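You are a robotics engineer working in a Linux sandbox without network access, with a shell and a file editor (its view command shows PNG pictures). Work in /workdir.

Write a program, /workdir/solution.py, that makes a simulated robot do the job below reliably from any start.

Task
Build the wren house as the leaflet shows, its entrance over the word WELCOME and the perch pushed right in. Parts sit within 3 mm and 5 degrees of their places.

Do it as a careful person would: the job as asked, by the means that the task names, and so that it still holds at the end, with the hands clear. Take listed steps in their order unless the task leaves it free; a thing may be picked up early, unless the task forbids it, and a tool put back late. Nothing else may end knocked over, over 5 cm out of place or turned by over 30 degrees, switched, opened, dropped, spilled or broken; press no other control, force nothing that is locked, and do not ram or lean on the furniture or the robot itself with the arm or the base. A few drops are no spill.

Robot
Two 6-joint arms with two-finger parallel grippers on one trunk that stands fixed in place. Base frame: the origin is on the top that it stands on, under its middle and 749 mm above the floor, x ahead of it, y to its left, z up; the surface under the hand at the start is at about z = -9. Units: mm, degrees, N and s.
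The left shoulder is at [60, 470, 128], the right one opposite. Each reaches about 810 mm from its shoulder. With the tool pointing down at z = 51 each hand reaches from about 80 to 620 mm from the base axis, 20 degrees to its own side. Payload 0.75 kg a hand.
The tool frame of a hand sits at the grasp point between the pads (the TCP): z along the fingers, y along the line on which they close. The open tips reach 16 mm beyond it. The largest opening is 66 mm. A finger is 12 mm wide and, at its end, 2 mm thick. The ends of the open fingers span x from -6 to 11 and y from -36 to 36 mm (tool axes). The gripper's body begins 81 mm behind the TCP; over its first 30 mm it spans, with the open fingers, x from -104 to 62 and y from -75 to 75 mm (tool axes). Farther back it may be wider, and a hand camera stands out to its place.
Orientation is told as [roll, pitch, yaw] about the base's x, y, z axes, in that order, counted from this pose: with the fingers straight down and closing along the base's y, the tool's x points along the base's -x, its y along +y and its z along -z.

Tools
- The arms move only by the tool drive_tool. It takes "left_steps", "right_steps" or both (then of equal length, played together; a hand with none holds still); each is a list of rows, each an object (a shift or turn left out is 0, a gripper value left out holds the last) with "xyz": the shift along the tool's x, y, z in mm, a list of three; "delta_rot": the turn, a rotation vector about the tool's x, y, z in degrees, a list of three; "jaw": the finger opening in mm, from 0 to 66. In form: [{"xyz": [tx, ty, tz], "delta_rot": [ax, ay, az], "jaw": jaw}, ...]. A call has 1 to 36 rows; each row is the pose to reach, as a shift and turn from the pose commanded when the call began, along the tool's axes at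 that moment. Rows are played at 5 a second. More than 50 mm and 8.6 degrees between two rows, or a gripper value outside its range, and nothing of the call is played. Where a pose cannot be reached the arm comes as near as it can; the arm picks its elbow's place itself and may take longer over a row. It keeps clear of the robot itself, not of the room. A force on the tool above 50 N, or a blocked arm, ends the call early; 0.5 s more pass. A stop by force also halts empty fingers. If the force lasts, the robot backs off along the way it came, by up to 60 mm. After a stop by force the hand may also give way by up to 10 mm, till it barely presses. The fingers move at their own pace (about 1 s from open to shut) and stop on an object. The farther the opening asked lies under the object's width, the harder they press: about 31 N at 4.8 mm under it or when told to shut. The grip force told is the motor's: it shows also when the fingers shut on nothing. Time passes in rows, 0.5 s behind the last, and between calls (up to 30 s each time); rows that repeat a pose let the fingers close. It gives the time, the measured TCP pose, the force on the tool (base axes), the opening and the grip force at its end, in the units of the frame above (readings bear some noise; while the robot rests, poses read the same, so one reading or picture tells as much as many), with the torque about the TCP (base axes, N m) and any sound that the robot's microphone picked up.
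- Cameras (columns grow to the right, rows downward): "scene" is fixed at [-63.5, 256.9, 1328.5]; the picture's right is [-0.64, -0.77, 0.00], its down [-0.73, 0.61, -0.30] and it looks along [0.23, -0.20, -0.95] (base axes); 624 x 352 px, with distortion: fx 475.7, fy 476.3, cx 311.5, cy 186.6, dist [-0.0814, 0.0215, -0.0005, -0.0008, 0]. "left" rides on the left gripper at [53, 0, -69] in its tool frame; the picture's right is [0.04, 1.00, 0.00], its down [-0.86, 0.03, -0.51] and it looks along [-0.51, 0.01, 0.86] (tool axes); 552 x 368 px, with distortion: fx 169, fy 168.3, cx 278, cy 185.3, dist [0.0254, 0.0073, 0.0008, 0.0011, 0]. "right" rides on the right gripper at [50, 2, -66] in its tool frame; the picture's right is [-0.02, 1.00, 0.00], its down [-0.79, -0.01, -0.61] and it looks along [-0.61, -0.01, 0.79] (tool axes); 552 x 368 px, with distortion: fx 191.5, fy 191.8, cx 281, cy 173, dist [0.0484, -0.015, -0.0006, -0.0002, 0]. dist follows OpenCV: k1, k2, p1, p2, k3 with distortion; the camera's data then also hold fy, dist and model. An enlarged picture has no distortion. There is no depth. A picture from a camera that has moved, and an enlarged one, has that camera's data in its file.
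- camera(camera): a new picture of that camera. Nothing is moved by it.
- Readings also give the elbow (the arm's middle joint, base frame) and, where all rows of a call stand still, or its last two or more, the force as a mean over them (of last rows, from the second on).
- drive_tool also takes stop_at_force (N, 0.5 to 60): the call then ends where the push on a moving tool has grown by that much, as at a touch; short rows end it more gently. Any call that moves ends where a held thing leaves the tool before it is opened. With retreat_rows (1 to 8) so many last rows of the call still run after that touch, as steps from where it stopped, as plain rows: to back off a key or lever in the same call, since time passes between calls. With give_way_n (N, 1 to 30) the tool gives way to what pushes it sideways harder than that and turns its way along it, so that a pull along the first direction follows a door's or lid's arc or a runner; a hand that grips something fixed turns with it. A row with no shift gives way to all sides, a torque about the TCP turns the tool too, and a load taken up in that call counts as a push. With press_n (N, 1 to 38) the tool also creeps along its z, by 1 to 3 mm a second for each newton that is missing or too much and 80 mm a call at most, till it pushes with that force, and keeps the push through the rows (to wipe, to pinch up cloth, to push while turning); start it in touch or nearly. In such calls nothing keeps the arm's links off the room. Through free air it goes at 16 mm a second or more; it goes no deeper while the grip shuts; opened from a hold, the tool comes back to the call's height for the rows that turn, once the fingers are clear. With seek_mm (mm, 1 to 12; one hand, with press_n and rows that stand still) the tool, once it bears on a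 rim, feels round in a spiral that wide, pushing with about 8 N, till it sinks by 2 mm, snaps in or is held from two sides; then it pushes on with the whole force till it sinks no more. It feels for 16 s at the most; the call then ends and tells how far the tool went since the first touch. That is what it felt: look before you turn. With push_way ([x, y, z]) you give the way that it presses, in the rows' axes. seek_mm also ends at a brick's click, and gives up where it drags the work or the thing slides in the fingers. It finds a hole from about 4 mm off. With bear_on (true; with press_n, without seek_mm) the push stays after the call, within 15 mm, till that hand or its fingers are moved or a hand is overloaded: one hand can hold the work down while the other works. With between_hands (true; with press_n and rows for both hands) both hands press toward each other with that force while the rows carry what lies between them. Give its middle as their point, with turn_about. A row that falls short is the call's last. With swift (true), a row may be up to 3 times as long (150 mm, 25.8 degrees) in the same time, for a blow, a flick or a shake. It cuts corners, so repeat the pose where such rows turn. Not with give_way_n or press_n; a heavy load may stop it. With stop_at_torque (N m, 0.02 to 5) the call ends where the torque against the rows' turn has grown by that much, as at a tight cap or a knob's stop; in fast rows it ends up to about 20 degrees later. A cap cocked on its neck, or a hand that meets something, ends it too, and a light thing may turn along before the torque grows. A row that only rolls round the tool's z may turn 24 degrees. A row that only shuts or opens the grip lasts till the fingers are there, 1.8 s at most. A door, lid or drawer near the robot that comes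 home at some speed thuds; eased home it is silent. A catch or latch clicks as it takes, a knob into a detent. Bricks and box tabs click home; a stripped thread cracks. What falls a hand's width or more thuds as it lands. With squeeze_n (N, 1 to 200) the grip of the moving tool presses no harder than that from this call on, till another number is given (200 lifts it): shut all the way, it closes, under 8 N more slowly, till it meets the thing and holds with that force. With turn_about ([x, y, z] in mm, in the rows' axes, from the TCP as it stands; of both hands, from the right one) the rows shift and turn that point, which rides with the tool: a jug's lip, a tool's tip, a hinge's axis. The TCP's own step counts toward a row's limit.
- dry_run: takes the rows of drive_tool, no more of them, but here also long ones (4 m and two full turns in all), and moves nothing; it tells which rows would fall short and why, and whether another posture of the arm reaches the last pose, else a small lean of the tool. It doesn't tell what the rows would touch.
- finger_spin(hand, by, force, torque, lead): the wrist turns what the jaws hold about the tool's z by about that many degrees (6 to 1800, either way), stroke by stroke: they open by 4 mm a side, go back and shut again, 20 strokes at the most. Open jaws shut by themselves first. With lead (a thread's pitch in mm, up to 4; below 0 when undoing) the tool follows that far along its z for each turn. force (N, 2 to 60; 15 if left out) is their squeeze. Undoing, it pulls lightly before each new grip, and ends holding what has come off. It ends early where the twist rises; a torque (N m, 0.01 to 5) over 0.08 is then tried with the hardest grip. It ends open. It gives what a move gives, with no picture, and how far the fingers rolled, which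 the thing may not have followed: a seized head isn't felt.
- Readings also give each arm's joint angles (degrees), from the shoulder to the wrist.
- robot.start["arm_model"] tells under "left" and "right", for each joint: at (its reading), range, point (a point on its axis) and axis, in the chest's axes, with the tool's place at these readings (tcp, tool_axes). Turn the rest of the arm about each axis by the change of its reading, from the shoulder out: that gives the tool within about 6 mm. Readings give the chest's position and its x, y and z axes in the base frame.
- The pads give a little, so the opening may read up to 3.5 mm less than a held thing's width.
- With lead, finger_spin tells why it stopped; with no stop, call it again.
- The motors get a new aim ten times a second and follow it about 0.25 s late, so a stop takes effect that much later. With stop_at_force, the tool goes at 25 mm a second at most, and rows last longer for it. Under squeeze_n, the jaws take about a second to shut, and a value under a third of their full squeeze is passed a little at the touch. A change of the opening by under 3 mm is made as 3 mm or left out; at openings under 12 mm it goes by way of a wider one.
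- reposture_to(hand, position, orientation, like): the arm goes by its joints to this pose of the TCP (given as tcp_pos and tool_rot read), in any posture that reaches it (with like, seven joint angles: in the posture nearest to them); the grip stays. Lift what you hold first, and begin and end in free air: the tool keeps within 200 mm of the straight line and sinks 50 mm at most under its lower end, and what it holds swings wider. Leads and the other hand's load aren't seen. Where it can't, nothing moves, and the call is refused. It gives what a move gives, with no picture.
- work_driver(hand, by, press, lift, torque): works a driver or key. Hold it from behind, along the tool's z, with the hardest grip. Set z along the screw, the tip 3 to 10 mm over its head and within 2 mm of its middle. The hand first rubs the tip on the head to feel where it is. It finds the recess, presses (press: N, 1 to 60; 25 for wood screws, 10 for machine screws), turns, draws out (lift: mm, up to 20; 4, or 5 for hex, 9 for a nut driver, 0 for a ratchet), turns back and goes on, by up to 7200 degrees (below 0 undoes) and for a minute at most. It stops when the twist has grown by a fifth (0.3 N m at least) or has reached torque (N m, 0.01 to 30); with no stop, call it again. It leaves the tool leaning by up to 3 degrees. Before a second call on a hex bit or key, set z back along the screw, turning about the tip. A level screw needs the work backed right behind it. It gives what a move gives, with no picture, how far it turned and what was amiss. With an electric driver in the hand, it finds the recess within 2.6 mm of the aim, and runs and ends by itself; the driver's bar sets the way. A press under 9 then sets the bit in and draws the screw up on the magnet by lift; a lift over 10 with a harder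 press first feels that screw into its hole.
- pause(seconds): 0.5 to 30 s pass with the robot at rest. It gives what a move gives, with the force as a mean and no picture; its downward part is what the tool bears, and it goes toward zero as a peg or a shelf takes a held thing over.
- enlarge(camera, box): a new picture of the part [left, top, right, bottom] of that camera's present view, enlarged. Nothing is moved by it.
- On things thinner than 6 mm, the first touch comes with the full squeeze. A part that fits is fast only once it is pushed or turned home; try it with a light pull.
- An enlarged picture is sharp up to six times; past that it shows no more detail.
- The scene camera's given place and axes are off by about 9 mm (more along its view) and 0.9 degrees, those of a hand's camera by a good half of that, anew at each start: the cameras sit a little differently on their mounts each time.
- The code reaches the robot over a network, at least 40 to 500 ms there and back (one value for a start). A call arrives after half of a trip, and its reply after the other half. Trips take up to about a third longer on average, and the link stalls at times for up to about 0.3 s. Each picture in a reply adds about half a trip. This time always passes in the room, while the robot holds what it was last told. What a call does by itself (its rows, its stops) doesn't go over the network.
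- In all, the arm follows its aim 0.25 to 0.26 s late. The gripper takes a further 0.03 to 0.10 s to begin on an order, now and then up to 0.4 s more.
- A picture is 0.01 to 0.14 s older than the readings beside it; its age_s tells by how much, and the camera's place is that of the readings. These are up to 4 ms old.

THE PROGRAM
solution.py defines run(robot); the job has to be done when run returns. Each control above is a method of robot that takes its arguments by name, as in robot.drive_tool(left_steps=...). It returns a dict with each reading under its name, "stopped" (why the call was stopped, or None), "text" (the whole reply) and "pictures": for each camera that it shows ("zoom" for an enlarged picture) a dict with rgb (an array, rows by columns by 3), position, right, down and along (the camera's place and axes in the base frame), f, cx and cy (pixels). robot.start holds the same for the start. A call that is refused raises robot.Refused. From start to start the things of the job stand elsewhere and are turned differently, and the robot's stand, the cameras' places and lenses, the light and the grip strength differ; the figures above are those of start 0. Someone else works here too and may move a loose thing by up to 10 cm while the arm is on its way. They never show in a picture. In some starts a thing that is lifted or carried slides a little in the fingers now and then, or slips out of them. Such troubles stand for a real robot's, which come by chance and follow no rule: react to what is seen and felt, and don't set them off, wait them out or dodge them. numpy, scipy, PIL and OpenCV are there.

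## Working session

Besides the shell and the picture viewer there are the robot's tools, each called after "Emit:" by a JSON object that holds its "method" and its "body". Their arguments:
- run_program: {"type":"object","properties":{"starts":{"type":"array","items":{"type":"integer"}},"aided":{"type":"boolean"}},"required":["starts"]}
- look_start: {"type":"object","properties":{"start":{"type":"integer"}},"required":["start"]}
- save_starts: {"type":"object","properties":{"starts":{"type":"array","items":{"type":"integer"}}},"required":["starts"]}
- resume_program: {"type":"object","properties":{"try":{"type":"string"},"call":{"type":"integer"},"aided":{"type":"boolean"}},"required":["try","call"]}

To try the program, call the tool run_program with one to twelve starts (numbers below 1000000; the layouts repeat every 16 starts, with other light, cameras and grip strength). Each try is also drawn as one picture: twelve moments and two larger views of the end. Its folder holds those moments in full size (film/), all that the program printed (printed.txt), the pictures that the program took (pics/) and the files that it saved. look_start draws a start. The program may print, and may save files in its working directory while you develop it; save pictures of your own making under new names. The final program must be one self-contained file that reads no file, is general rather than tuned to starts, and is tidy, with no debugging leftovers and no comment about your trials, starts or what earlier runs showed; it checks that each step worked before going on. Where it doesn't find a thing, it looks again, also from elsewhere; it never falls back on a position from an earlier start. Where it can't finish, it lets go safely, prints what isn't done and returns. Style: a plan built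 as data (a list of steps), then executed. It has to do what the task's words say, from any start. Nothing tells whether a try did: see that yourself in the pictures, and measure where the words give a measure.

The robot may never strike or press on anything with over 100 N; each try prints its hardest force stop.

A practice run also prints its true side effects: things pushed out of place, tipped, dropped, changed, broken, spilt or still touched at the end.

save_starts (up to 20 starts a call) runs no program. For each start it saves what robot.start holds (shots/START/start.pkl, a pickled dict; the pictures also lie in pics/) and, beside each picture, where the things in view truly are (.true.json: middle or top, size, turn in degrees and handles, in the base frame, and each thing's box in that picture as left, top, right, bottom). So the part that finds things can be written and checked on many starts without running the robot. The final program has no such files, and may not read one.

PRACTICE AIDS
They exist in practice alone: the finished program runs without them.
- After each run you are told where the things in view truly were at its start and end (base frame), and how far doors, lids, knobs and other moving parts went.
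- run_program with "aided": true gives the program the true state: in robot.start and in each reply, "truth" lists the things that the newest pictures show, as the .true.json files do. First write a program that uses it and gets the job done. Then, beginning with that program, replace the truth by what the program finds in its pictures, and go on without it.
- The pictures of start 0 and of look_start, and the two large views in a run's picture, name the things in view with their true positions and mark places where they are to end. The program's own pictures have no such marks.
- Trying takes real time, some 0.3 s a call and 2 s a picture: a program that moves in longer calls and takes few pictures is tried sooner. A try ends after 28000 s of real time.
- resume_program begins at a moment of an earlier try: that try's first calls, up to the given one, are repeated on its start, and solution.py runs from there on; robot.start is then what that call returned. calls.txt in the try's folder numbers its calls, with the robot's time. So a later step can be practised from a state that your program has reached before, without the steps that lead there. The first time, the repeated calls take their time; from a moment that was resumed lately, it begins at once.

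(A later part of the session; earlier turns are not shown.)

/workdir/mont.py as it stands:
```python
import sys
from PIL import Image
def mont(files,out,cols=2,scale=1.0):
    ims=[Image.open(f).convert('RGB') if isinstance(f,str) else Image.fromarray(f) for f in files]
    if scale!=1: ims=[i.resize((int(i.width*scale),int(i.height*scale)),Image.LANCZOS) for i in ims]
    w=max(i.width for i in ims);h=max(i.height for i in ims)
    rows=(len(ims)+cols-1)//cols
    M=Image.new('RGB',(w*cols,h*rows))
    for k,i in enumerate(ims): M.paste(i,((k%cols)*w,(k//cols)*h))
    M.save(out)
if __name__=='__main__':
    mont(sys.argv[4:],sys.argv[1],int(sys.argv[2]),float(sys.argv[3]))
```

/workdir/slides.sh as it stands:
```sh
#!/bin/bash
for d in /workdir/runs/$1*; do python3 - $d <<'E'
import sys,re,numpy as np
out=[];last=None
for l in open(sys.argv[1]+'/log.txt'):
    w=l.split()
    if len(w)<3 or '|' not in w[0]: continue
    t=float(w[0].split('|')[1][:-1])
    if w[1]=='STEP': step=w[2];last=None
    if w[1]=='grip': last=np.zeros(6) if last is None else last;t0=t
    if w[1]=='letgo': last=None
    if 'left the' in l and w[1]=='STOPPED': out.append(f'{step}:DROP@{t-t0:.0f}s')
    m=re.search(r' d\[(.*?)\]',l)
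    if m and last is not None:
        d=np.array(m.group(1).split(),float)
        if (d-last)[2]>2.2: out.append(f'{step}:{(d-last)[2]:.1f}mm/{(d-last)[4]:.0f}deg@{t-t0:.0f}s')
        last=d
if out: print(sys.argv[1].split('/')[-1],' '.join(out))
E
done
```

Emit:
{"method": "run_program", "body": {"starts": [96,98,99,101,103,104,106,108,110,111]}}

```text
start 96: the program ran to its end; ended at 528 s after 368 calls; force stops 0; side effects: none; picture: runs/033_start96/film.png
truly, at the start (base frame, mm): wren house floor middle [334.0, -75.0, 7.0], turned -94.0 degrees; entrance gable middle [370.0, 228.0, 61.0], turned 87.0 degrees; plain gable middle [406.0, 223.0, 61.0], turned -96.0 degrees; side board middle [303.0, 295.0, 19.0], turned 87.0 degrees; side board middle [296.0, 167.0, 19.0], turned 87.0 degrees; side board middle [243.0, 298.0, 19.0], turned -93.0 degrees; side board middle [236.0, 170.0, 19.0], turned -93.0 degrees; roof slat middle [389.0, -192.0, 12.0], turned 88.0 degrees; roof slat middle [375.0, -273.0, 12.0], turned 88.0 degrees; roof slat middle [372.0, -334.0, 12.0], turned 88.0 degrees; roof slat middle [366.0, -417.0, 12.0], turned 70.0 degrees; ridge beam middle [200.0, -263.0, 20.0], turned 88.0 degrees; chimney pot middle [254.0, -260.0, 17.0], turned -41.0 degrees; perch middle [221.0, -359.0, 5.0], turned 104.0 degrees; roof rack middle [315.0, -301.0, -1.0], turned -92.0 degrees; wall rack middle [335.0, 229.0, 1.0], turned -93.0 degrees
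truly, at the end (base frame, mm): wren house floor middle [251.0, -15.0, 7.0], turned 0.0 degrees; entrance gable middle [426.0, 224.0, 19.0], turned 85.0 degrees; plain gable middle [250.0, 57.0, 71.0], turned 180.0 degrees; side board middle [303.0, 295.0, 19.0], turned 87.0 degrees; side board middle [296.0, 167.0, 19.0], turned 87.0 degrees; side board middle [243.0, 298.0, 19.0], turned -93.0 degrees; side board middle [236.0, 170.0, 19.0], turned -93.0 degrees; roof slat middle [389.0, -192.0, 12.0], turned 88.0 degrees; roof slat middle [375.0, -273.0, 12.0], turned 88.0 degrees; roof slat middle [372.0, -334.0, 12.0], turned 88.0 degrees; roof slat middle [366.0, -417.0, 12.0], turned 70.0 degrees; ridge beam middle [200.0, -263.0, 20.0], turned 88.0 degrees; chimney pot middle [254.0, -260.0, 17.0], turned -41.0 degrees; perch middle [221.0, -359.0, 5.0], turned 104.0 degrees; roof rack middle [315.0, -301.0, -1.0], turned -92.0 degrees; wall rack middle [335.0, 229.0, 1.0], turned -93.0 degrees
FAILED step 3 no hand can take the entrance gable as it lies

start 98: the program ran to its end; ended at 1882 s after 1350 calls; force stops 1, the hardest at 50 N; side effects: wren ridge was dropped, not set down; picture: runs/033_start98/film.png
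truly, at the start (base frame, mm): wren house floor middle [369.0, -56.0, 8.0], turned -84.0 degrees; entrance gable middle [349.0, 233.0, 63.0], turned 97.0 degrees; plain gable middle [414.0, 241.0, 63.0], turned -83.0 degrees; side board middle [271.0, 289.0, 20.0], turned 97.0 degrees; side board middle [286.0, 160.0, 20.0], turned 97.0 degrees; side board middle [210.0, 282.0, 20.0], turned -83.0 degrees; side board middle [225.0, 153.0, 20.0], turned -83.0 degrees; roof slat middle [428.0, -175.0, 13.0], turned 88.0 degrees; roof slat middle [436.0, -256.0, 13.0], turned -85.0 degrees; roof slat middle [459.0, -321.0, 13.0], turned 101.0 degrees; roof slat middle [467.0, -383.0, 13.0], turned 98.0 degrees; ridge beam middle [274.0, -282.0, 22.0], turned 96.0 degrees; chimney pot middle [334.0, -294.0, 19.0], turned -141.0 degrees; perch middle [318.0, -397.0, 7.0], turned 95.0 degrees; roof rack middle [381.0, -297.0, 0.0], turned -80.0 degrees; wall rack middle [313.0, 229.0, 2.0], turned -83.0 degrees
truly, at the end (base frame, mm): wren house floor middle [254.0, -24.0, 8.0], turned 0.0 degrees; entrance gable middle [254.0, -65.0, 73.0], turned 0.0 degrees; plain gable middle [254.0, 47.0, 73.0], turned 180.0 degrees; side board middle [309.0, -9.0, 31.0], turned -90.0 degrees; side board middle [309.0, -9.0, 71.0], turned -90.0 degrees; roof slat middle [190.0, -9.0, 101.0], turned 180.0 degrees; roof slat middle [318.0, -10.0, 101.0], turned 0.0 degrees; roof slat middle [224.0, -9.0, 125.0], turned 180.0 degrees; roof slat middle [284.0, -9.0, 125.0], turned 180.0 degrees; ridge beam middle [397.0, -82.0, -1.0], turned -136.0 degrees; chimney pot middle [250.0, -9.0, 146.0], turned -80.0 degrees; perch middle [254.0, -87.0, 51.0], turned 0.0 degrees;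 roof rack middle [381.0, -297.0, 0.0], turned -80.0 degrees; wall rack middle [313.0, 229.0, 2.0], turned -83.0 degrees
FAILED step 15 no hand can take the beam as it lies

start 99: the program ran to its end; ended at 1278 s after 827 calls; force stops 0; side effects: none; picture: runs/033_start99/film.png
truly, at the start (base frame, mm): wren house floor middle [308.0, 5.0, 7.0], turned -87.0 degrees; entrance gable middle [341.0, 277.0, 63.0], turned 93.0 degrees; plain gable middle [409.0, 281.0, 63.0], turned -87.0 degrees; side board middle [264.0, 340.0, 19.0], turned 93.0 degrees; side board middle [343.0, 183.0, 19.0], turned 10.0 degrees; side board middle [202.0, 336.0, 19.0], turned -87.0 degrees; side board middle [209.0, 203.0, 19.0], turned -87.0 degrees; roof slat middle [392.0, -138.0, 10.0], turned 93.0 degrees; roof slat middle [396.0, -200.0, 10.0], turned 94.0 degrees; roof slat middle [399.0, -262.0, 10.0], turned 94.0 degrees; roof slat middle [403.0, -324.0, 10.0], turned 91.0 degrees; ridge beam middle [227.0, -221.0, 20.0], turned 86.0 degrees; chimney pot middle [284.0, -250.0, 17.0], turned -125.0 degrees; perch middle [274.0, -328.0, 4.0], turned 92.0 degrees; wall rack middle [305.0, 275.0, 1.0], turned -87.0 degrees; roof rack middle [338.0, -235.0, -2.0], turned -86.0 degrees
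truly, at the end (base frame, mm): wren house floor middle [258.0, 27.0, 7.0], turned 5.0 degrees; entrance gable middle [262.0, -15.0, 73.0], turned 5.0 degrees; plain gable middle [251.0, 101.0, 73.0], turned -175.0 degrees; side board middle [200.0, 37.0, 30.0], turned -85.0 degrees; side board middle [200.0, 37.0, 72.0], turned 95.0 degrees; side board middle [312.0, 48.0, 30.0], turned -84.0 degrees; roof slat middle [191.0, 37.0, 103.0], turned -174.0 degrees; roof slat middle [287.0, 46.0, 127.0], turned -174.0 degrees; roof slat middle [226.0, 40.0, 127.0], turned 6.0 degrees; roof slat middle [322.0, 49.0, 103.0], turned 6.0 degrees; ridge beam middle [257.0, 43.0, 143.0], turned -85.0 degrees; chimney pot middle [257.0, 43.0, 171.0], turned 150.0 degrees; perch middle [264.0, -37.0, 51.0], turned 5.0 degrees; wall rack middle [305.0, 275.0, 1.0], turned -87.0 degrees; roof rack middle [338.0, -238.0, -2.0], turned -87.0 degrees

start 101: the program ran to its end; ended at 1458 s after 951 calls; force stops 0; side effects: none; picture: runs/033_start101/film.png
truly, at the start (base frame, mm): wren house floor middle [383.0, -80.0, 7.0], turned -110.0 degrees; entrance gable middle [432.0, 215.0, 57.0], turned 85.0 degrees; plain gable middle [493.0, 210.0, 57.0], turned -95.0 degrees; side board middle [371.0, 281.0, 18.0], turned 85.0 degrees; side board middle [398.0, 233.0, 18.0], turned -95.0 degrees; side board middle [314.0, 285.0, 18.0], turned -95.0 degrees; side board middle [156.0, 174.0, 10.0], turned 15.0 degrees; roof slat middle [413.0, -222.0, 11.0], turned 93.0 degrees; roof slat middle [415.0, -285.0, 11.0], turned 85.0 degrees; roof slat middle [406.0, -343.0, 11.0], turned 90.0 degrees; roof slat middle [433.0, -412.0, 11.0], turned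 84.0 degrees; ridge beam middle [245.0, -281.0, 19.0], turned 77.0 degrees; chimney pot middle [300.0, -254.0, 16.0], turned 8.0 degrees; perch middle [259.0, -400.0, 5.0], turned 85.0 degrees; wall rack middle [399.0, 218.0, 1.0], turned -95.0 degrees; roof rack middle [360.0, -321.0, -1.0], turned -95.0 degrees
truly, at the end (base frame, mm): wren house floor middle [258.0, 9.0, 7.0], turned 1.0 degrees; entrance gable middle [259.0, -29.0, 67.0], turned 1.0 degrees; plain gable middle [257.0, 76.0, 67.0], turned -179.0 degrees; side board middle [207.0, 23.0, 65.0], turned -89.0 degrees; side board middle [309.0, 24.0, 65.0], turned -89.0 degrees; side board middle [207.0, 23.0, 27.0], turned -89.0 degrees; side board middle [309.0, 24.0, 27.0], turned -89.0 degrees; roof slat middle [198.0, 22.0, 93.0], turned 1.0 degrees; roof slat middle [285.0, 24.0, 116.0], turned -179.0 degrees; roof slat middle [230.0, 23.0, 116.0], turned -179.0 degrees; roof slat middle [317.0, 24.0, 93.0], turned 1.0 degrees; ridge beam middle [258.0, 23.0, 130.0], turned 91.0 degrees; chimney pot middle [257.0, 23.0, 155.0], turned 70.0 degrees; perch middle [259.0, -50.0, 46.0], turned 1.0 degrees; roof rack middle [360.0, -323.0, -1.0], turned -95.0 degrees; wall rack middle [399.0, 218.0, 1.0], turned -95.0 degrees

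start 103: the program ran to its end; ended at 1266 s after 1055 calls; force stops 0; side effects: none; picture: runs/033_start103/film.png
truly, at the start (base frame, mm): wren house floor middle [401.0, -49.0, 11.0], turned -88.0 degrees; entrance gable middle [490.0, 229.0, 68.0], turned 88.0 degrees; plain gable middle [420.0, 232.0, 68.0], turned -92.0 degrees; side board middle [347.0, 303.0, 24.0], turned 88.0 degrees; side board middle [342.0, 166.0, 24.0], turned 88.0 degrees; side board middle [282.0, 306.0, 24.0], turned -92.0 degrees; side board middle [278.0, 168.0, 24.0], turned -92.0 degrees; roof slat middle [431.0, -213.0, 14.0], turned 88.0 degrees; roof slat middle [429.0, -276.0, 14.0], turned 87.0 degrees; roof slat middle [427.0, -338.0, 14.0], turned 88.0 degrees; roof slat middle [426.0, -401.0, 14.0], turned 88.0 degrees; ridge beam middle [255.0, -268.0, 24.0], turned 88.0 degrees; chimney pot middle [308.0, -279.0, 21.0], turned 164.0 degrees; perch middle [284.0, -391.0, 8.0], turned -87.0 degrees; wall rack middle [382.0, 233.0, 4.0], turned -92.0 degrees; roof rack middle [370.0, -305.0, 1.0], turned -92.0 degrees
truly, at the end (base frame, mm): wren house floor middle [253.0, -8.0, 11.0], turned 1.0 degrees; entrance gable middle [254.0, -52.0, 79.0], turned 1.0 degrees; plain gable middle [253.0, 68.0, 79.0], turned -179.0 degrees; side board middle [311.0, 9.0, 34.0], turned -89.0 degrees; side board middle [195.0, 7.0, 78.0], turned 91.0 degrees; side board middle [195.0, 7.0, 34.0], turned 91.0 degrees; roof slat middle [186.0, 7.0, 110.0], turned -179.0 degrees; roof slat middle [321.0, 8.0, 110.0], turned -179.0 degrees; roof slat middle [222.0, 8.0, 135.0], turned -179.0 degrees; roof slat middle [285.0, 8.0, 135.0], turned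 1.0 degrees; ridge beam middle [254.0, 8.0, 151.0], turned 91.0 degrees; chimney pot middle [254.0, 8.0, 180.0], turned 180.0 degrees; perch middle [254.0, -75.0, 56.0], turned 0.0 degrees; roof rack middle [370.0, -305.0, 1.0], turned -92.0 degrees; wall rack middle [382.0, 233.0, 4.0], turned -92.0 degrees

start 104: the program ran to its end; ended at 1021 s after 847 calls; force stops 0; side effects: none; picture: runs/033_start104/film.png
truly, at the start (base frame, mm): wren house floor middle [437.0, -15.0, 8.0], turned 176.0 degrees; entrance gable middle [384.0, 269.0, 59.0], turned 95.0 degrees; plain gable middle [446.0, 275.0, 59.0], turned -85.0 degrees; side board middle [313.0, 324.0, 19.0], turned 95.0 degrees; side board middle [324.0, 203.0, 19.0], turned 95.0 degrees; side board middle [256.0, 319.0, 19.0], turned -85.0 degrees; side board middle [267.0, 198.0, 19.0], turned -85.0 degrees; roof slat middle [454.0, -168.0, 14.0], turned 98.0 degrees; roof slat middle [469.0, -222.0, 14.0], turned 101.0 degrees; roof slat middle [478.0, -302.0, 14.0], turned 88.0 degrees; roof slat middle [474.0, -383.0, 14.0], turned -76.0 degrees; ridge beam middle [255.0, -252.0, 13.0], turned 95.0 degrees; chimney pot middle [349.0, -193.0, 18.0], turned 50.0 degrees; perch middle [325.0, -353.0, 7.0], turned 83.0 degrees; roof rack middle [408.0, -271.0, 1.0], turned -83.0 degrees; wall rack middle [351.0, 266.0, 2.0], turned -85.0 degrees
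truly, at the end (base frame, mm): wren house floor middle [261.0, 6.0, 8.0], turned -1.0 degrees; entrance gable middle [261.0, -32.0, 68.0], turned -1.0 degrees; plain gable middle [262.0, 73.0, 68.0], turned 179.0 degrees; side board middle [210.0, 21.0, 67.0], turned -91.0 degrees; side board middle [313.0, 20.0, 29.0], turned 89.0 degrees; side board middle [210.0, 21.0, 29.0], turned -91.0 degrees; roof slat middle [234.0, 21.0, 117.0], turned 180.0 degrees; roof slat middle [289.0, 20.0, 117.0], turned 180.0 degrees; roof slat middle [321.0, 20.0, 95.0], turned 0.0 degrees; roof slat middle [202.0, 21.0, 95.0], turned 180.0 degrees; ridge beam middle [262.0, 21.0, 131.0], turned 89.0 degrees; chimney pot middle [262.0, 21.0, 157.0], turned -70.0 degrees; perch middle [261.0, -53.0, 48.0], turned -1.0 degrees; wall rack middle [351.0, 266.0, 2.0], turned -85.0 degrees; roof rack middle [408.0, -268.0, 1.0], turned -84.0 degrees

start 106: the program ran to its end; ended at 1170 s after 932 calls; force stops 0; side effects: none; picture: runs/033_start106/film.png
truly, at the start (base frame, mm): wren house floor middle [350.0, 12.0, 16.0], turned -88.0 degrees; entrance gable middle [391.0, 300.0, 69.0], turned 83.0 degrees; plain gable middle [455.0, 292.0, 69.0], turned -97.0 degrees; side board middle [395.0, 190.0, 28.0], turned -16.0 degrees; side board middle [314.0, 245.0, 28.0], turned 83.0 degrees; side board middle [269.0, 379.0, 28.0], turned -97.0 degrees; side board middle [254.0, 252.0, 28.0], turned -97.0 degrees; roof slat middle [386.0, -135.0, 21.0], turned 77.0 degrees; roof slat middle [365.0, -207.0, 21.0], turned 92.0 degrees; roof slat middle [368.0, -270.0, 21.0], turned 97.0 degrees; roof slat middle [321.0, -334.0, 21.0], turned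 88.0 degrees; ridge beam middle [201.0, -182.0, 29.0], turned 83.0 degrees; chimney pot middle [228.0, -256.0, 26.0], turned 118.0 degrees; perch middle [188.0, -295.0, 14.0], turned 89.0 degrees; roof rack middle [298.0, -233.0, 8.0], turned -97.0 degrees; wall rack middle [356.0, 304.0, 10.0], turned -97.0 degrees
truly, at the end (base frame, mm): wren house floor middle [256.0, 43.0, 16.0], turned 0.0 degrees; entrance gable middle [257.0, 2.0, 79.0], turned 0.0 degrees; plain gable middle [256.0, 114.0, 79.0], turned -180.0 degrees; side board middle [202.0, 58.0, 38.0], turned -90.0 degrees; side board middle [310.0, 58.0, 38.0], turned 90.0 degrees; side board middle [202.0, 58.0, 78.0], turned 90.0 degrees; roof slat middle [319.0, 58.0, 107.0], turned -180.0 degrees; roof slat middle [194.0, 58.0, 107.0], turned -180.0 degrees; roof slat middle [227.0, 58.0, 131.0], turned -180.0 degrees; roof slat middle [285.0, 58.0, 131.0], turned -180.0 degrees; ridge beam middle [256.0, 58.0, 146.0], turned 90.0 degrees; chimney pot middle [256.0, 58.0, 173.0], turned 103.0 degrees; perch middle [257.0, -19.0, 57.0], turned 0.0 degrees; wall rack middle [355.0, 304.0, 10.0], turned -97.0 degrees; roof rack middle [297.0, -239.0, 8.0], turned -98.0 degrees

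start 108: the program ran to its end; ended at 1324 s after 887 calls; force stops 0; side effects: none; picture: runs/033_start108/film.png
truly, at the start (base frame, mm): wren house floor middle [367.0, -42.0, 12.0], turned -98.0 degrees; entrance gable middle [392.0, 258.0, 63.0], turned 84.0 degrees; plain gable middle [454.0, 251.0, 63.0], turned -96.0 degrees; side board middle [332.0, 327.0, 24.0], turned 84.0 degrees; side board middle [319.0, 204.0, 24.0], turned 84.0 degrees; side board middle [275.0, 333.0, 24.0], turned -96.0 degrees; side board middle [261.0, 210.0, 24.0], turned -96.0 degrees; roof slat middle [383.0, -166.0, 18.0], turned 73.0 degrees; roof slat middle [381.0, -243.0, 18.0], turned 85.0 degrees; roof slat middle [360.0, -314.0, 18.0], turned 84.0 degrees; roof slat middle [350.0, -389.0, 18.0], turned 89.0 degrees; ridge beam middle [209.0, -230.0, 25.0], turned 78.0 degrees; chimney pot middle [252.0, -188.0, 22.0], turned 125.0 degrees; perch middle [213.0, -358.0, 11.0], turned 84.0 degrees; roof rack middle [305.0, -276.0, 5.0], turned -96.0 degrees; wall rack middle [359.0, 262.0, 6.0], turned -96.0 degrees
truly, at the end (base frame, mm): wren house floor middle [251.0, 9.0, 12.0], turned -1.0 degrees; entrance gable middle [251.0, -30.0, 73.0], turned -1.0 degrees; plain gable middle [252.0, 76.0, 73.0], turned 179.0 degrees; side board middle [200.0, 24.0, 72.0], turned -91.0 degrees; side board middle [304.0, 23.0, 33.0], turned 89.0 degrees; side board middle [304.0, 23.0, 72.0], turned -91.0 degrees; side board middle [200.0, 24.0, 33.0], turned 89.0 degrees; roof slat middle [280.0, 23.0, 123.0], turned -1.0 degrees; roof slat middle [224.0, 23.0, 123.0], turned 179.0 degrees; roof slat middle [312.0, 22.0, 100.0], turned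 -1.0 degrees; roof slat middle [191.0, 24.0, 100.0], turned -1.0 degrees; ridge beam middle [251.0, 23.0, 137.0], turned 89.0 degrees; chimney pot middle [251.0, 23.0, 163.0], turned -175.0 degrees; perch middle [251.0, -51.0, 52.0], turned -1.0 degrees; roof rack middle [306.0, -271.0, 5.0], turned -96.0 degrees; wall rack middle [359.0, 262.0, 6.0], turned -96.0 degrees

start 110: the program ran to its end; ended at 1037 s after 873 calls; force stops 0; side effects: none; picture: runs/033_start110/film.png
truly, at the start (base frame, mm): wren house floor middle [383.0, -23.0, 8.0], turned 85.0 degrees; entrance gable middle [397.0, 283.0, 65.0], turned 86.0 degrees; plain gable middle [467.0, 278.0, 65.0], turned -94.0 degrees; side board middle [327.0, 355.0, 21.0], turned 86.0 degrees; side board middle [319.0, 219.0, 21.0], turned 86.0 degrees; side board middle [263.0, 359.0, 21.0], turned -94.0 degrees; side board middle [255.0, 223.0, 21.0], turned -94.0 degrees; roof slat middle [388.0, -160.0, 13.0], turned 89.0 degrees; roof slat middle [393.0, -229.0, 13.0], turned 86.0 degrees; roof slat middle [389.0, -288.0, 13.0], turned 85.0 degrees; roof slat middle [398.0, -351.0, 13.0], turned 84.0 degrees; ridge beam middle [217.0, -218.0, 22.0], turned 86.0 degrees; chimney pot middle [257.0, -149.0, 19.0], turned -84.0 degrees; perch middle [238.0, -349.0, 6.0], turned 106.0 degrees; roof rack middle [332.0, -254.0, -1.0], turned -94.0 degrees; wall rack middle [360.0, 285.0, 2.0], turned -94.0 degrees
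truly, at the end (base frame, mm): wren house floor middle [254.0, 2.0, 8.0], turned 0.0 degrees; entrance gable middle [253.0, -41.0, 76.0], turned 0.0 degrees; plain gable middle [253.0, 78.0, 76.0], turned 180.0 degrees; side board middle [311.0, 18.0, 32.0], turned 90.0 degrees; side board middle [196.0, 18.0, 32.0], turned -90.0 degrees; side board middle [196.0, 18.0, 75.0], turned 90.0 degrees; roof slat middle [320.0, 18.0, 106.0], turned 0.0 degrees; roof slat middle [285.0, 18.0, 131.0], turned -180.0 degrees; roof slat middle [186.0, 19.0, 106.0], turned 0.0 degrees; roof slat middle [222.0, 18.0, 131.0], turned -180.0 degrees; ridge beam middle [253.0, 18.0, 147.0], turned 90.0 degrees; chimney pot middle [253.0, 18.0, 176.0], turned -164.0 degrees; perch middle [253.0, -64.0, 53.0], turned 0.0 degrees; wall rack middle [360.0, 285.0, 2.0], turned -94.0 degrees; roof rack middle [331.0, -256.0, -1.0], turned -94.0 degrees

start 111: the program ran to its end; ended at 1227 s after 1083 calls; force stops 0; side effects: none; picture: runs/033_start111/film.png
truly, at the start (base frame, mm): wren house floor middle [342.0, -51.0, 11.0], turned -92.0 degrees; entrance gable middle [395.0, 250.0, 64.0], turned 85.0 degrees; plain gable middle [459.0, 245.0, 64.0], turned -95.0 degrees; side board middle [331.0, 320.0, 23.0], turned 85.0 degrees; side board middle [424.0, 196.0, 23.0], turned 89.0 degrees; side board middle [272.0, 325.0, 23.0], turned -95.0 degrees; side board middle [261.0, 199.0, 23.0], turned -95.0 degrees; roof slat middle [379.0, -188.0, 15.0], turned 80.0 degrees; roof slat middle [378.0, -252.0, 15.0], turned -96.0 degrees; roof slat middle [389.0, -315.0, 15.0], turned 78.0 degrees; roof slat middle [358.0, -402.0, 15.0], turned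 73.0 degrees; ridge beam middle [215.0, -239.0, 24.0], turned 83.0 degrees; chimney pot middle [264.0, -210.0, 21.0], turned -174.0 degrees; perch middle [224.0, -363.0, 9.0], turned 85.0 degrees; roof rack middle [317.0, -285.0, 3.0], turned -95.0 degrees; wall rack middle [360.0, 253.0, 5.0], turned -95.0 degrees
truly, at the end (base frame, mm): wren house floor middle [255.0, 4.0, 11.0], turned 0.0 degrees; entrance gable middle [255.0, -36.0, 74.0], turned 0.0 degrees; plain gable middle [255.0, 74.0, 74.0], turned 180.0 degrees; side board middle [309.0, 19.0, 33.0], turned -90.0 degrees; side board middle [202.0, 19.0, 73.0], turned 90.0 degrees; side board middle [202.0, 19.0, 33.0], turned 90.0 degrees; roof slat middle [193.0, 19.0, 102.0], turned -180.0 degrees; roof slat middle [284.0, 19.0, 126.0], turned 0.0 degrees; roof slat middle [226.0, 19.0, 126.0], turned -180.0 degrees; roof slat middle [318.0, 19.0, 102.0], turned -180.0 degrees; ridge beam middle [255.0, 19.0, 140.0], turned 90.0 degrees; chimney pot middle [255.0, 19.0, 167.0], turned -160.0 degrees; perch middle [255.0, -58.0, 53.0], turned 0.0 degrees; roof rack middle [317.0, -286.0, 3.0], turned -95.0 degrees; wall rack middle [360.0, 253.0, 5.0], turned -95.0 degrees
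```

```bash
cd /workdir && cat s.sh l.sh v.sh; ./s.sh 033 | cut -c1-220 | head -80
```

```text
#!/bin/bash
# s.sh run_prefix : compact events per start
for d in /workdir/runs/$1*; do python3 - $d <<'P'
import sys,re
out=[];last=None
for l in open(sys.argv[1]+'/log.txt'):
    w=l.split()
    if len(w)<2: continue
    k=w[1];s=None
    if k=='STEP': s='|'+w[2]
    elif k=='enter': s='X'
    elif k=='tamp': s='T'
    elif k=='urge': s='u'
    elif k=='see' and w[3].startswith('W'): s='w'
    elif k in('TROUBLE','STOPPED','SOUND','REFUSED','slow','DID','INJ'): s='['+' '.join(w[1:])[:60].replace('TROUBLE ','')+']'
    elif k=='OFF': s=' OFF '+' '.join(a+b for a,b in zip(w[2::2],w[3::2]) if float(b.split('/')[0])>1.3 or float(b.split('/')[1])>1.5)
    if s and (s!=last or len(s)==1): out.append(s)
    last=s or last
print(sys.argv[1].split('start')[1]+':',re.sub(r'(\|\d+)+(?=\|)','',''.join(out)))
P
done
#!/bin/bash
# l.sh run from_step [to_step]
sed -n "/STEP $2 /,/STEP ${3:-99} /p" /workdir/runs/$1/log.txt | sed 's/@\[[^]]*\] lips//; s/|[0-9]*s//; s/ see / #/; s/floor=0/F/' | cut -c1-${W:-130}
#!/bin/bash
# v.sh run cols scale n...
r=$1;c=$2;s=$3;shift 3;python3 /workdir/mont.py /workdir/pics/a.png $c $s $(for n in "$@";do printf "/workdir/runs/$r/v%03d.jpg " $n;done)
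101: |1w|3w|14wXXwXw|15 OFF pla1.5/0.3 boa1.4/0.5 boa1.5/0.8
103: |3w|4w[the board isn't where it was]w|5w|6wwwuu|7w|8uXuXuXuX|9w|14wwwwwT|15 OFF boa0.8/2.1
104: |3w|4w|5w|10w|12w|14wwww|15 OFF boa1.5/1.4 boa0.4/1.8 boa1.7/0.9 per1.5/0.1
106: |3w|5w|8uXXXuXu|12wT|14www|15 OFF boa1.3/1.7
108: |4wXT|8X|14w|15 OFF boa1.6/0.8
110: |1ww|4w|8uXX|9w|14wwwww|15 OFF boa1.5/0.2 sla1.4/0.2
111: |1w[the floor isn't where it was][the right hand finds no place to look from][DID refind [ -0. 1. 0. 271.7 -1. -0. 0. -21.2 0. -0. 1. 13.6]w|8X|14wwww|15 OFF boa1.7/1.3
96: |1w|3[STOPPED stopped in row 8 (left hand): the held thing left th][the left arm stopped in row 8 (left hand): the held ][DID refind [ 0.1 -0. 1. 368.5 1. -0. -0.1 229.5 0. 1. 0. 21.][no hand can take the entrance ga
98: |3w|8XwuXuX|12w[the slat won't go home]w[the slat fell][the right hand finds no place to look from][DID refind [ -0.4 -0.9 0. 337.4 0.9 -0.4 0. -92.6 -0. 0. 1. ][STOPPED stopped in row 10 (right hand): the force on t
99: |3w|8uX|9u|12w|15 OFF 
```

```bash
cd /workdir && W=200 ./l.sh 033_start96 3 | head -70
```

```text
148 STEP 3 entrance gable onto the pegs over WELCOME real 359 cpu 52
148 grasp left 4.6 jaw 36 tip [ 0.   0.  96.6] z [ 0.2  0.  -1. ] q [-72.  41.  47.   6.  89. 106.]
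153 #17 entra=0.84 @[374.2 227.9 2.3 87. ]
156 #18 entra=0.83 @[374.3 227.8 2.3 87. ]
158 #19 entra=0.81 @[374.3 227.9 2.3 87. ]
160 grip 15.5
161 STOPPED stopped in row 8 (left hand): the held thing left the tool; the commanded pose is now the measured one
161 TROUBLE the left arm stopped in row 8 (left hand): the held thing left the tool; the commanded pose is now the measured one
162 grip 0.0
184 DID refind [  0.1  -0.    1.  368.5   1.   -0.   -0.1 229.5   0.    1.    0.   21.6]
188 TROUBLE no hand can take the entrance gable as it lies
206 DID refind [  0.1  -0.    1.  368.4   1.    0.   -0.1 229.6  -0.    1.    0.   21.7]
210 TROUBLE no hand can take the entrance gable as it lies
228 DID refind [  0.1  -0.    1.  368.4   1.   -0.   -0.1 229.6   0.    1.    0.   21.7]
232 TROUBLE no hand can take the entrance gable as it lies
250 DID refind [  0.1  -0.    1.  368.5   1.    0.   -0.1 229.6  -0.    1.    0.   21.8]
254 TROUBLE no hand can take the entrance gable as it lies
272 DID refind [  0.1  -0.    1.  368.4   1.    0.   -0.1 229.6  -0.    1.    0.   21.7]
276 TROUBLE no hand can take the entrance gable as it lies
294 DID refind [  0.1  -0.    1.  368.4   1.   -0.   -0.1 229.6   0.    1.    0.   21.7]
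298 TROUBLE no hand can take the entrance gable as it lies
316 DID refind [  0.1  -0.    1.  368.5   1.   -0.   -0.1 229.6   0.    1.    0.   21.7]
320 TROUBLE no hand can take the entrance gable as it lies
338 DID refind [  0.1  -0.    1.  368.5   1.   -0.   -0.1 229.5   0.    1.    0.   21.7]
342 TROUBLE no hand can take the entrance gable as it lies
360 DID refind [  0.1   0.    1.  368.4   1.   -0.   -0.1 229.5   0.    1.   -0.   21.7]
364 TROUBLE no hand can take the entrance gable as it lies
364 FAILED no hand can take the entrance gable as it lies
```

View /workdir/runs/033_start96/film.png

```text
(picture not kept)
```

```bash
cd /workdir && W=170 ./l.sh 033_start98 12 | head -120; ./slides.sh 033
```

```text
716 STEP 12 second upper roof slat real 1373 cpu 137
716 grasp right 8.6 jaw 61 tip [0.  0.  0.3] z [ 0.   0.2 -1. ] q [ 51.  41.  53.  33.  98. 146.]
720 #137 slat=0.96 @[461.7 -382.9 11.1 98.3]
723 #138 slat=0.97 @[461.6 -382.9 11.1 98.3]
726 #139 slat=0.96 @[462. -382.8 11.1 98.2]
728 grip 39.3
732 #140 F.79 @[255.4 -26.9 13.5 -0.2]
736 #141 F.78 slat=0.93  [0.5 1.7 34.5] [0.2 1.7 34.1] ang [-0.2 -9.2 0.1] d[1.1 -0. -0.8 -0.4 0. 0. ]
739 #142 F.76 slat=0.94  [0.4 -0.4 21.7] [-0.4 -0.4 21.6] ang [-0.1 -8.8 0.4] d[1. -0.1 -0.8 -0.2 0.1 0.1]
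745 #143 F.79 slat=0.92  [0.2 -0.2 16.3] [-0.3 -0.2 16. ] ang [-0.1 -8.5 0.2] d[0.9 -0.1 -0.8 -0.2 0.1 0. ]
748 #144 F.80 slat=0.88  [-0.1 -0.1 8.1] [-0.5 -0.1 7.7] ang [-0.2 -8.5 0.2] d[0.7 -0. -0.7 -0.3 0.1 0. ]
753 #145 WWF.58 slat=0.90  [6.9 -3.2 40.1] [-8.1 -4.7 29.8] ang [-3. -30.6 8.7] d[0.7 -3.9 32.4 -3. -30.7 8.6]
753 letgo
753 TROUBLE the slat won't go home
761 #146 WWF.63 slat=0.27  [3.7 1.8 23.1] [3.7 1.8 22.6] ang [-0.2 16.4 -0. ] d[2.5 1.7 19. -0.2 16.4 -0.2]
761 TROUBLE the slat fell
777 TROUBLE the right hand finds no place to look from
855 DID refind [ -0.4  -0.9   0.  337.4   0.9  -0.4   0.  -92.6  -0.    0.    1.   12.9]
859 grasp right 44.2 jaw 61 tip [  0.  -12.2   2.8] z [ 0.   0.5 -0.9] q [ 46.  28.  79.  45.  77. 131.]
859 grasp right 36.5 jaw 53 tip [ 0.  12.2 -1.5] z [ 0.  -0.5 -0.9] q [ 61.  66.  11.  16. 143. 149.]
863 #147 slat=0.91 @[337.8 -92.9 13.3 112.4]
865 STOPPED stopped in row 10 (right hand): the force on the tool passed its limit at 50 N (the readings are from after the stop); the commanded pose is now the measured 
865 TROUBLE the right arm stopped in row 10 (right hand): the force on the tool passed its limit at 50 N (the readings are from after the stop); the commanded pose is now
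870 grasp right 44.3 jaw 53 tip [ 0.  12.2  0.3] z [ 0.  -0.5 -0.9] q [ 46.  29.  78.  45.  77. -48.]
870 grasp right 34.0 jaw 61 tip [ 0.  12.2 -1.5] z [ 0.  -0.5 -0.9] q [ 61.  67.  11.  16. 143. 149.]
874 #148 slat=0.89 @[334.3 -92.1 13. 112. ]
877 #149 slat=0.86 @[333.6 -92.4 13.1 111.8]
892 #150 Wslat=0.86 @[325. -94.6 12.7 110.9]
892 TROUBLE the slat isn't where it was
896 grasp right 69.1 jaw 61 tip [  0.  -12.2   2.8] z [ 0.   0.5 -0.9] q [ 46.  28.  80.  45.  77. 131.]
896 grasp right 57.6 jaw 53 tip [ 0.   0.  -1.5] z [ 0.   0.6 -0.8] q [ 46.  25.  87.  54.  68. -55.]
896 TROUBLE no hand can get at the slat
914 DID refind [  -0.1   -1.     0.1  328.5    1.    -0.1   -0.  -102.2    0.     0.1    1.    13.1]
918 grasp right 35.0 jaw 53 tip [ 0.  12.2  0.3] z [ 0.  -0.5 -0.9] q [ 46.  29.  78.  45.  77. -48.]
918 grasp right 23.6 jaw 61 tip [  0.  -12.2  -1.5] z [ 0.   0.5 -0.9] q [ 46.  29.  79.  45.  76. -48.]
923 #151 slat=0.97 @[327.7 -101.9 13. 95.1]
926 #152 slat=0.95 @[327.3 -102.2 13.2 95.1]
935 #153 slat=0.93 @[327.6 -102.3 13.1 95.1]
937 grip 39.3
941 #154 F.66 @[247.4 -27.7 13.4 -0.5]
941 TROUBLE the floor isn't where it was
942 grip 39.3
948 #155 slat=0.92 lips [215.6 -103.9 53.9] [121.3 -215.7 -11.6] ang [-27.1 -27.1 85.4] d[-0. -0.1 -0.3 -0.6 0.1 0. ]
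956 #156 slat=0.91 @[422.6 -174. 11.3 87.7]
956 DID set_down 
960 grasp right 9.8 jaw 61 tip [0.  0.  2.8] z [ 0.   0.2 -1. ] q [ 52.  39.  56.  33.  96. 146.]
964 #157 slat=0.94 @[423. -174.1 11.4 87.6]
967 #158 slat=0.95 @[423.1 -174.2 11.3 87.6]
969 #159 slat=0.94 @[423.2 -174.3 11.3 87.6]
971 grip 39.3
975 #160 F.66 @[247. -27.7 13.4 -0.6]
979 #161 WWF.57 slat=0.92  [-0.7 -0.4 36.7] [-1.4 -0.4 35.9] ang [-0.4 -9.5 0.4] d[0.1 -0.2 -0.3 -0.2 -0. -0.1]
982 #162 WWF.54 slat=0.94  [0.2 0.4 21.7] [-0.2 0.4 21.6] ang [-0.1 -8.9 0.2] d[0.2 -0.1 -0.4 -0.2 0.1 -0. ]
990 #163 WWF.52 slat=0.94  [0.4 -0.1 16.8] [-0.1 -0.1 16.6] ang [-0.1 -8.8 0.3] d[0.3 -0.1 -0.4 -0.1 0. -0. ]
993 #164 WF.58 slat=0.89  [0.1 -0.3 8.5] [-0.4 -0.3 8.4] ang [-0. -8.6 0.2] d[0.5 -0.2 -0.5 0.1 -0. 0.1]
998 #165 F.66 slat=0.88  [0.7 -0.3 0.3] [0.6 -0.3 0.3] ang [0. -0.2 0. ] d[0.6 -0.2 -2.5 -0. -0.2 -0.1]
998 letgo
998 STEP 13 chimney pot real 2079 cpu 267
998 grasp right 1.7 jaw 43 tip [ 0.   0.  16.2] z [ 0.  0. -1.] q [  68.   28.   59.   -1.   91. -142.]
1002 #166 pot=0.89 @[328.7 -293.9 3. 0. ]
1005 #167 pot=0.90 @[329.1 -293.6 3. 0. ]
1007 #168 pot=0.92 @[329.1 -293.8 3. 0. ]
1009 grip 21.9
1013 #169 F.68 @[246.7 -27.8 13.3 -0.5]
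1017 #170 F.71 pot=0.89  [-1.2 -0.7 34.3] ang [-0.5 0.2 -0. ] d[0.1 -0.1 0.2 -0.3 0.1 -0. ]
1020 #171 F.72 pot=0.89  [0.3 -0.9 21.6] ang [-0.1 0.2 -0.1] d[0. -0.1 0.3 -0.3 0.1 -0. ]
1026 #172 F.72 pot=0.89  [-0.2 -0. 15.6] ang [-0.1 0.2 -0.2] d[0. -0.1 0.3 -0.3 0.1 -0. ]
1029 #173 F.73 pot=0.91  [-0.4 -0.3 7.5] ang [-0. 0.2 -0.3] d[-0. -0.1 0.4 -0.3 0.1 -0. ]
1032 #174 F.73 pot=0.90  [0.1 -0.1 0.2] ang [0. 0.1 -0. ] d[0.1 -0.1 0.1 -0.2 0.1 -0. ]
1037 #175 WWF.62 pot=0.17  [4.1 2.1 -6.5] ang [3.4 -7.4 0. ] d[4.7 2. -6.7 3.4 -7.4 0. ]
1037 TROUBLE the pot doesn't show where it should
1045 #176 WWF.81 pot=0.81  [7.8 -0.8 -15.7] ang [-0.6 -48.6 -0. ] d[11.2 -1. -18.7 -0.6 -48.6 -0. ]
1045 DID reckon 
1049 grasp right 19.1 jaw 43 tip [ 0.   0.  16.2] z [ 0.  0. -1.] q [  68.   28.   59.   -1.   91. -142.]
1053 #177 pot=0.92 @[256.7 -12.8 136. -0.1]
1056 #178 pot=0.89 @[256.4 -12.5 136.7 -0.1]
1058 #179 pot=0.87 @[256.4 -12.7 136.9 -0.1]
1060 grip 21.5
1064 #180 F.69 @[247.3 -27.8 13.4 -0.5]
1068 #181 F.71 pot=0.89  [-0.6 -1. 33.6] ang [-0.9 -0.7 -0.6] d[-0.2 0. -0.1 -1.3 -0.7 -0. ]
1071 #182 F.71 pot=0.89  [0.2 -0.3 22.5] ang [-0.1 -0.3 -0.2] d[-0.2 0.1 -0.1 -1.3 -0.7 -0. ]
1079 #183 F.72 pot=0.91  [-0.5 -0.1 16.5] ang [-0. -0.1 -0.2] d[-0.2 0.1 -0.1 -1.3 -0.7 -0. ]
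1082 #184 F.73 pot=0.91  [-0.6 -0.1 5.8] ang [-0.1 -0.1 -0.3] d[-0.2 0.1 -0. -1.3 -0.6 -0. ]
1085 #185 F.74 pot=0.90  [0.7 -1.1 0.4] ang [-0.1 0.1 -0.2] d[-0.2 0.1 -0.2 -1.3 -0.7 -0. ]
1090 #186 WF.77 pot=0.87  [-2.5 -0.2 -15. ] ang [1.8 -1.3 0. ] d[-2.4 -0.2 -15.2 1.8 -1.3 -0. ]
1090 letgo
1090 STEP 14 perch, pushed right in real 2275 cpu 289
1090 grasp right 4.7 jaw 32 tip [  0.    1.  -26.4] z [0.  0.8 0.6] q [ 42.  16. 116.  54.  56. 107.]
1094 #187 Wperch=0.86 @[298.8 -397.2 8.2 95.1]
1097 #188 perch=0.90 @[298.7 -397.2 8.3 95.2]
1099 #189 perch=0.82 @[298.9 -397. 8.4 95.2]
1101 grip 11.0
1105 #190 F.83 @[247.1 -27.3 13.5 -0.5]
1109 #191 F.85 perch=0.86  [-0.9 -1.9 36.9] ang [1.2 0.7 0.1] d[0.1 -0.1 -0. -0.1 1.2 0.2]
1112 #192 F.86 perch=0.84  [-0.6 1.7 25.2] ang [-0.4 -0.2 0.2] d[0. -0.1 0.1 -0.2 0.8 0.3]
1118 #193 F.77 perch=0.92  [-0.5 1.6 25.1] ang [-0.6 -0.3 0.3] d[0.1 -0.1 0.1 -0.2 0.7 0.3]
1124 #194 F.84 perch=0.92  [-0.2 -0.1 18.7] ang [-0.3 -0.1 0.1] d[0.1 -0.1 0. -0.2 0.5 0.3]
1128 #195 F.80 perch=0.91  [0.3 -0.1 13.4] ang [0.6 0.5 0.1] d[0.1 -0.1 0. -0.2 1.5 0.3]
1129  lean l 4 off [-3.7 -1.7  0.4 -0.   0.  -0.3] trim [0. 0. 0. 0. 0. 0.] F [ 2. -1. -2.]
1130  lean r 4 off [ 0.2  0.8  0.2  0.1 -0.1  0. ] trim [ 0.  0.  0. -0.  0.  0.] F [-4. -8.  2.]
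1131 #196 F.94 perch=0.91  [0.6 -0.5 13.4] ang [1.3 0.9 -0. ] d[0.1 -0.1 0.1 -0.3 2.2 0.4]
1132  lean l 6 off [-2.3 -1.6  0.8 -0.3  0.  -0.2] trim [ 0.2  0.  -0.   0.1  0.   0. ] F [-1.  5.  1.]
1133  lean r 6 off [-0.1  1.   0.2  0.1 -0.2 -0.1] trim [ 0.   0.  -0.  -0.1  0.   0.1] F [ -5. -12.   2.]
1134 #197 F.95 perch=0.91  [0.5 -0.1 13.3] ang [1.3 1. -0.1] d[0.1 -0.1 0.1 -0.3 2.3 0.4]
1135  lean l 9 off [-2.9 -0.6  0.2  0.   0.6 -0.1] trim [ 0.3  0.  -0.   0.3 -0.  -0.2] F [-4. 10. -1.]
1136  lean r 9 off [ 0.3  1.6 -0.2  0.   0.1 -0.1] trim [ 0.   0.1 -0.1 -0.1  0.1  0.2] F [ -8. -15.   1.]
1137 #198 F.95 perch=0.90  [0.7 -0.4 13. ] ang [1.7 1.1 0.2] d[0.1 -0.1 0.2 -0.3 2.8 0.4]
1138  lean l 12 off [-0.8  0.3 -0.   0.1  0.2 -0.2] trim [ 0.4  0.1 -0.1  0.2 -0.1  0.1] F [-4. 12. -2.]
1139  lean r 12 off [ 0.4  1.2 -0.2 -0.1  0.  -0.2] trim [ 0.   0.  -0.1 -0.2  0.1  0.2] F [ -5. -18.   2.]
1140 #199 F.95 perch=0.89  [0.8 -0.5 12.5] ang [2. 1.4 0.1] d[0. -0.1 0.2 -0.2 3.2 0.3]
1141  lean l 14 off [ 1.6  0.5 -0.2  0.1 -0.4  0. ] trim [ 0.4  0.1 -0.1  0.  -0.1  0.3] F [ 1. 14.  0.]
1142  lean r 14 off [ 0.8  0.4 -0.3 -0.1  0.   0.1] trim [ 0.1  0.  -0.1 -0.2  0.1  0.2] F [ -8. -22.   2.]
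1143 #200 F.95 perch=0.90  [0.6 -0.1 11.9] ang [1.7 0.8 0.1] d[0.1 -0.2 0.1 -0.2 2.8 0.2]
1144  lean l 16 off [ 2.   0.3  0.5 -0.2 -0.4  0.1] trim [ 0.4  0.1 -0.   0.  -0.   0.1] F [ 2. 17. -0.]
1145  lean r 16 off [ 0.6  1.   0.3 -0.1  0.2 -0.2] trim [ 0.1 -0.1 -0.  -0.2  0.1  0.2] F [ -7. -24.   1.]
1146 #201 F.95 perch=0.89  [0.6 -0.7 10.5] ang [2. 1.3 0.2] d[0. -0.1 0.1 -0.2 3.3 0.3]
1147  lean l 16 off [ 0.3  0.9 -0.   0.   0.4  0.1] trim [ 0.3  0.1 -0.1  0.2 -0.  -0.1] F [-0. 18.  1.]
1148  lean r 16 off [ 0.6  1.1  0.3 -0.2  0.1 -0.1] trim [ 0.1 -0.1  0.  -0.1  0.   0.1] F [ -7. -24.   3.]
1149 #202 F.95 perch=0.89  [0.6 -1. 9.7] ang [2.3 1.6 0.1] d[-0.1 -0.1 0.2 -0.2 3.7 0.3]
1150  lean l 19 off [ 1.4  0.   1.  -0.3 -0.3 -0. ] trim [ 0.2  0.1 -0.1  0.  -0.1  0.1] F [-0. 20.  2.]
033_start101 6:3.2mm/1deg@14s
033_start104 12:4.9mm/-0deg@40s 14:4.4mm/-0deg@83s
033_start110 3:4.6mm/0deg@11s 6:5.8mm/0deg@13s 9:7.0mm/2deg@12s 11:3.8mm/-0deg@10s
033_start96 3:DROP@2s
033_start98 3:19.8mm/-0deg@11s 7:4.8mm/1deg@12s 8:3.8mm/1deg@61s 11:2.8mm/-0deg@11s 12:33.1mm/-31deg@28s 13:18.6mm/48deg@15s
```

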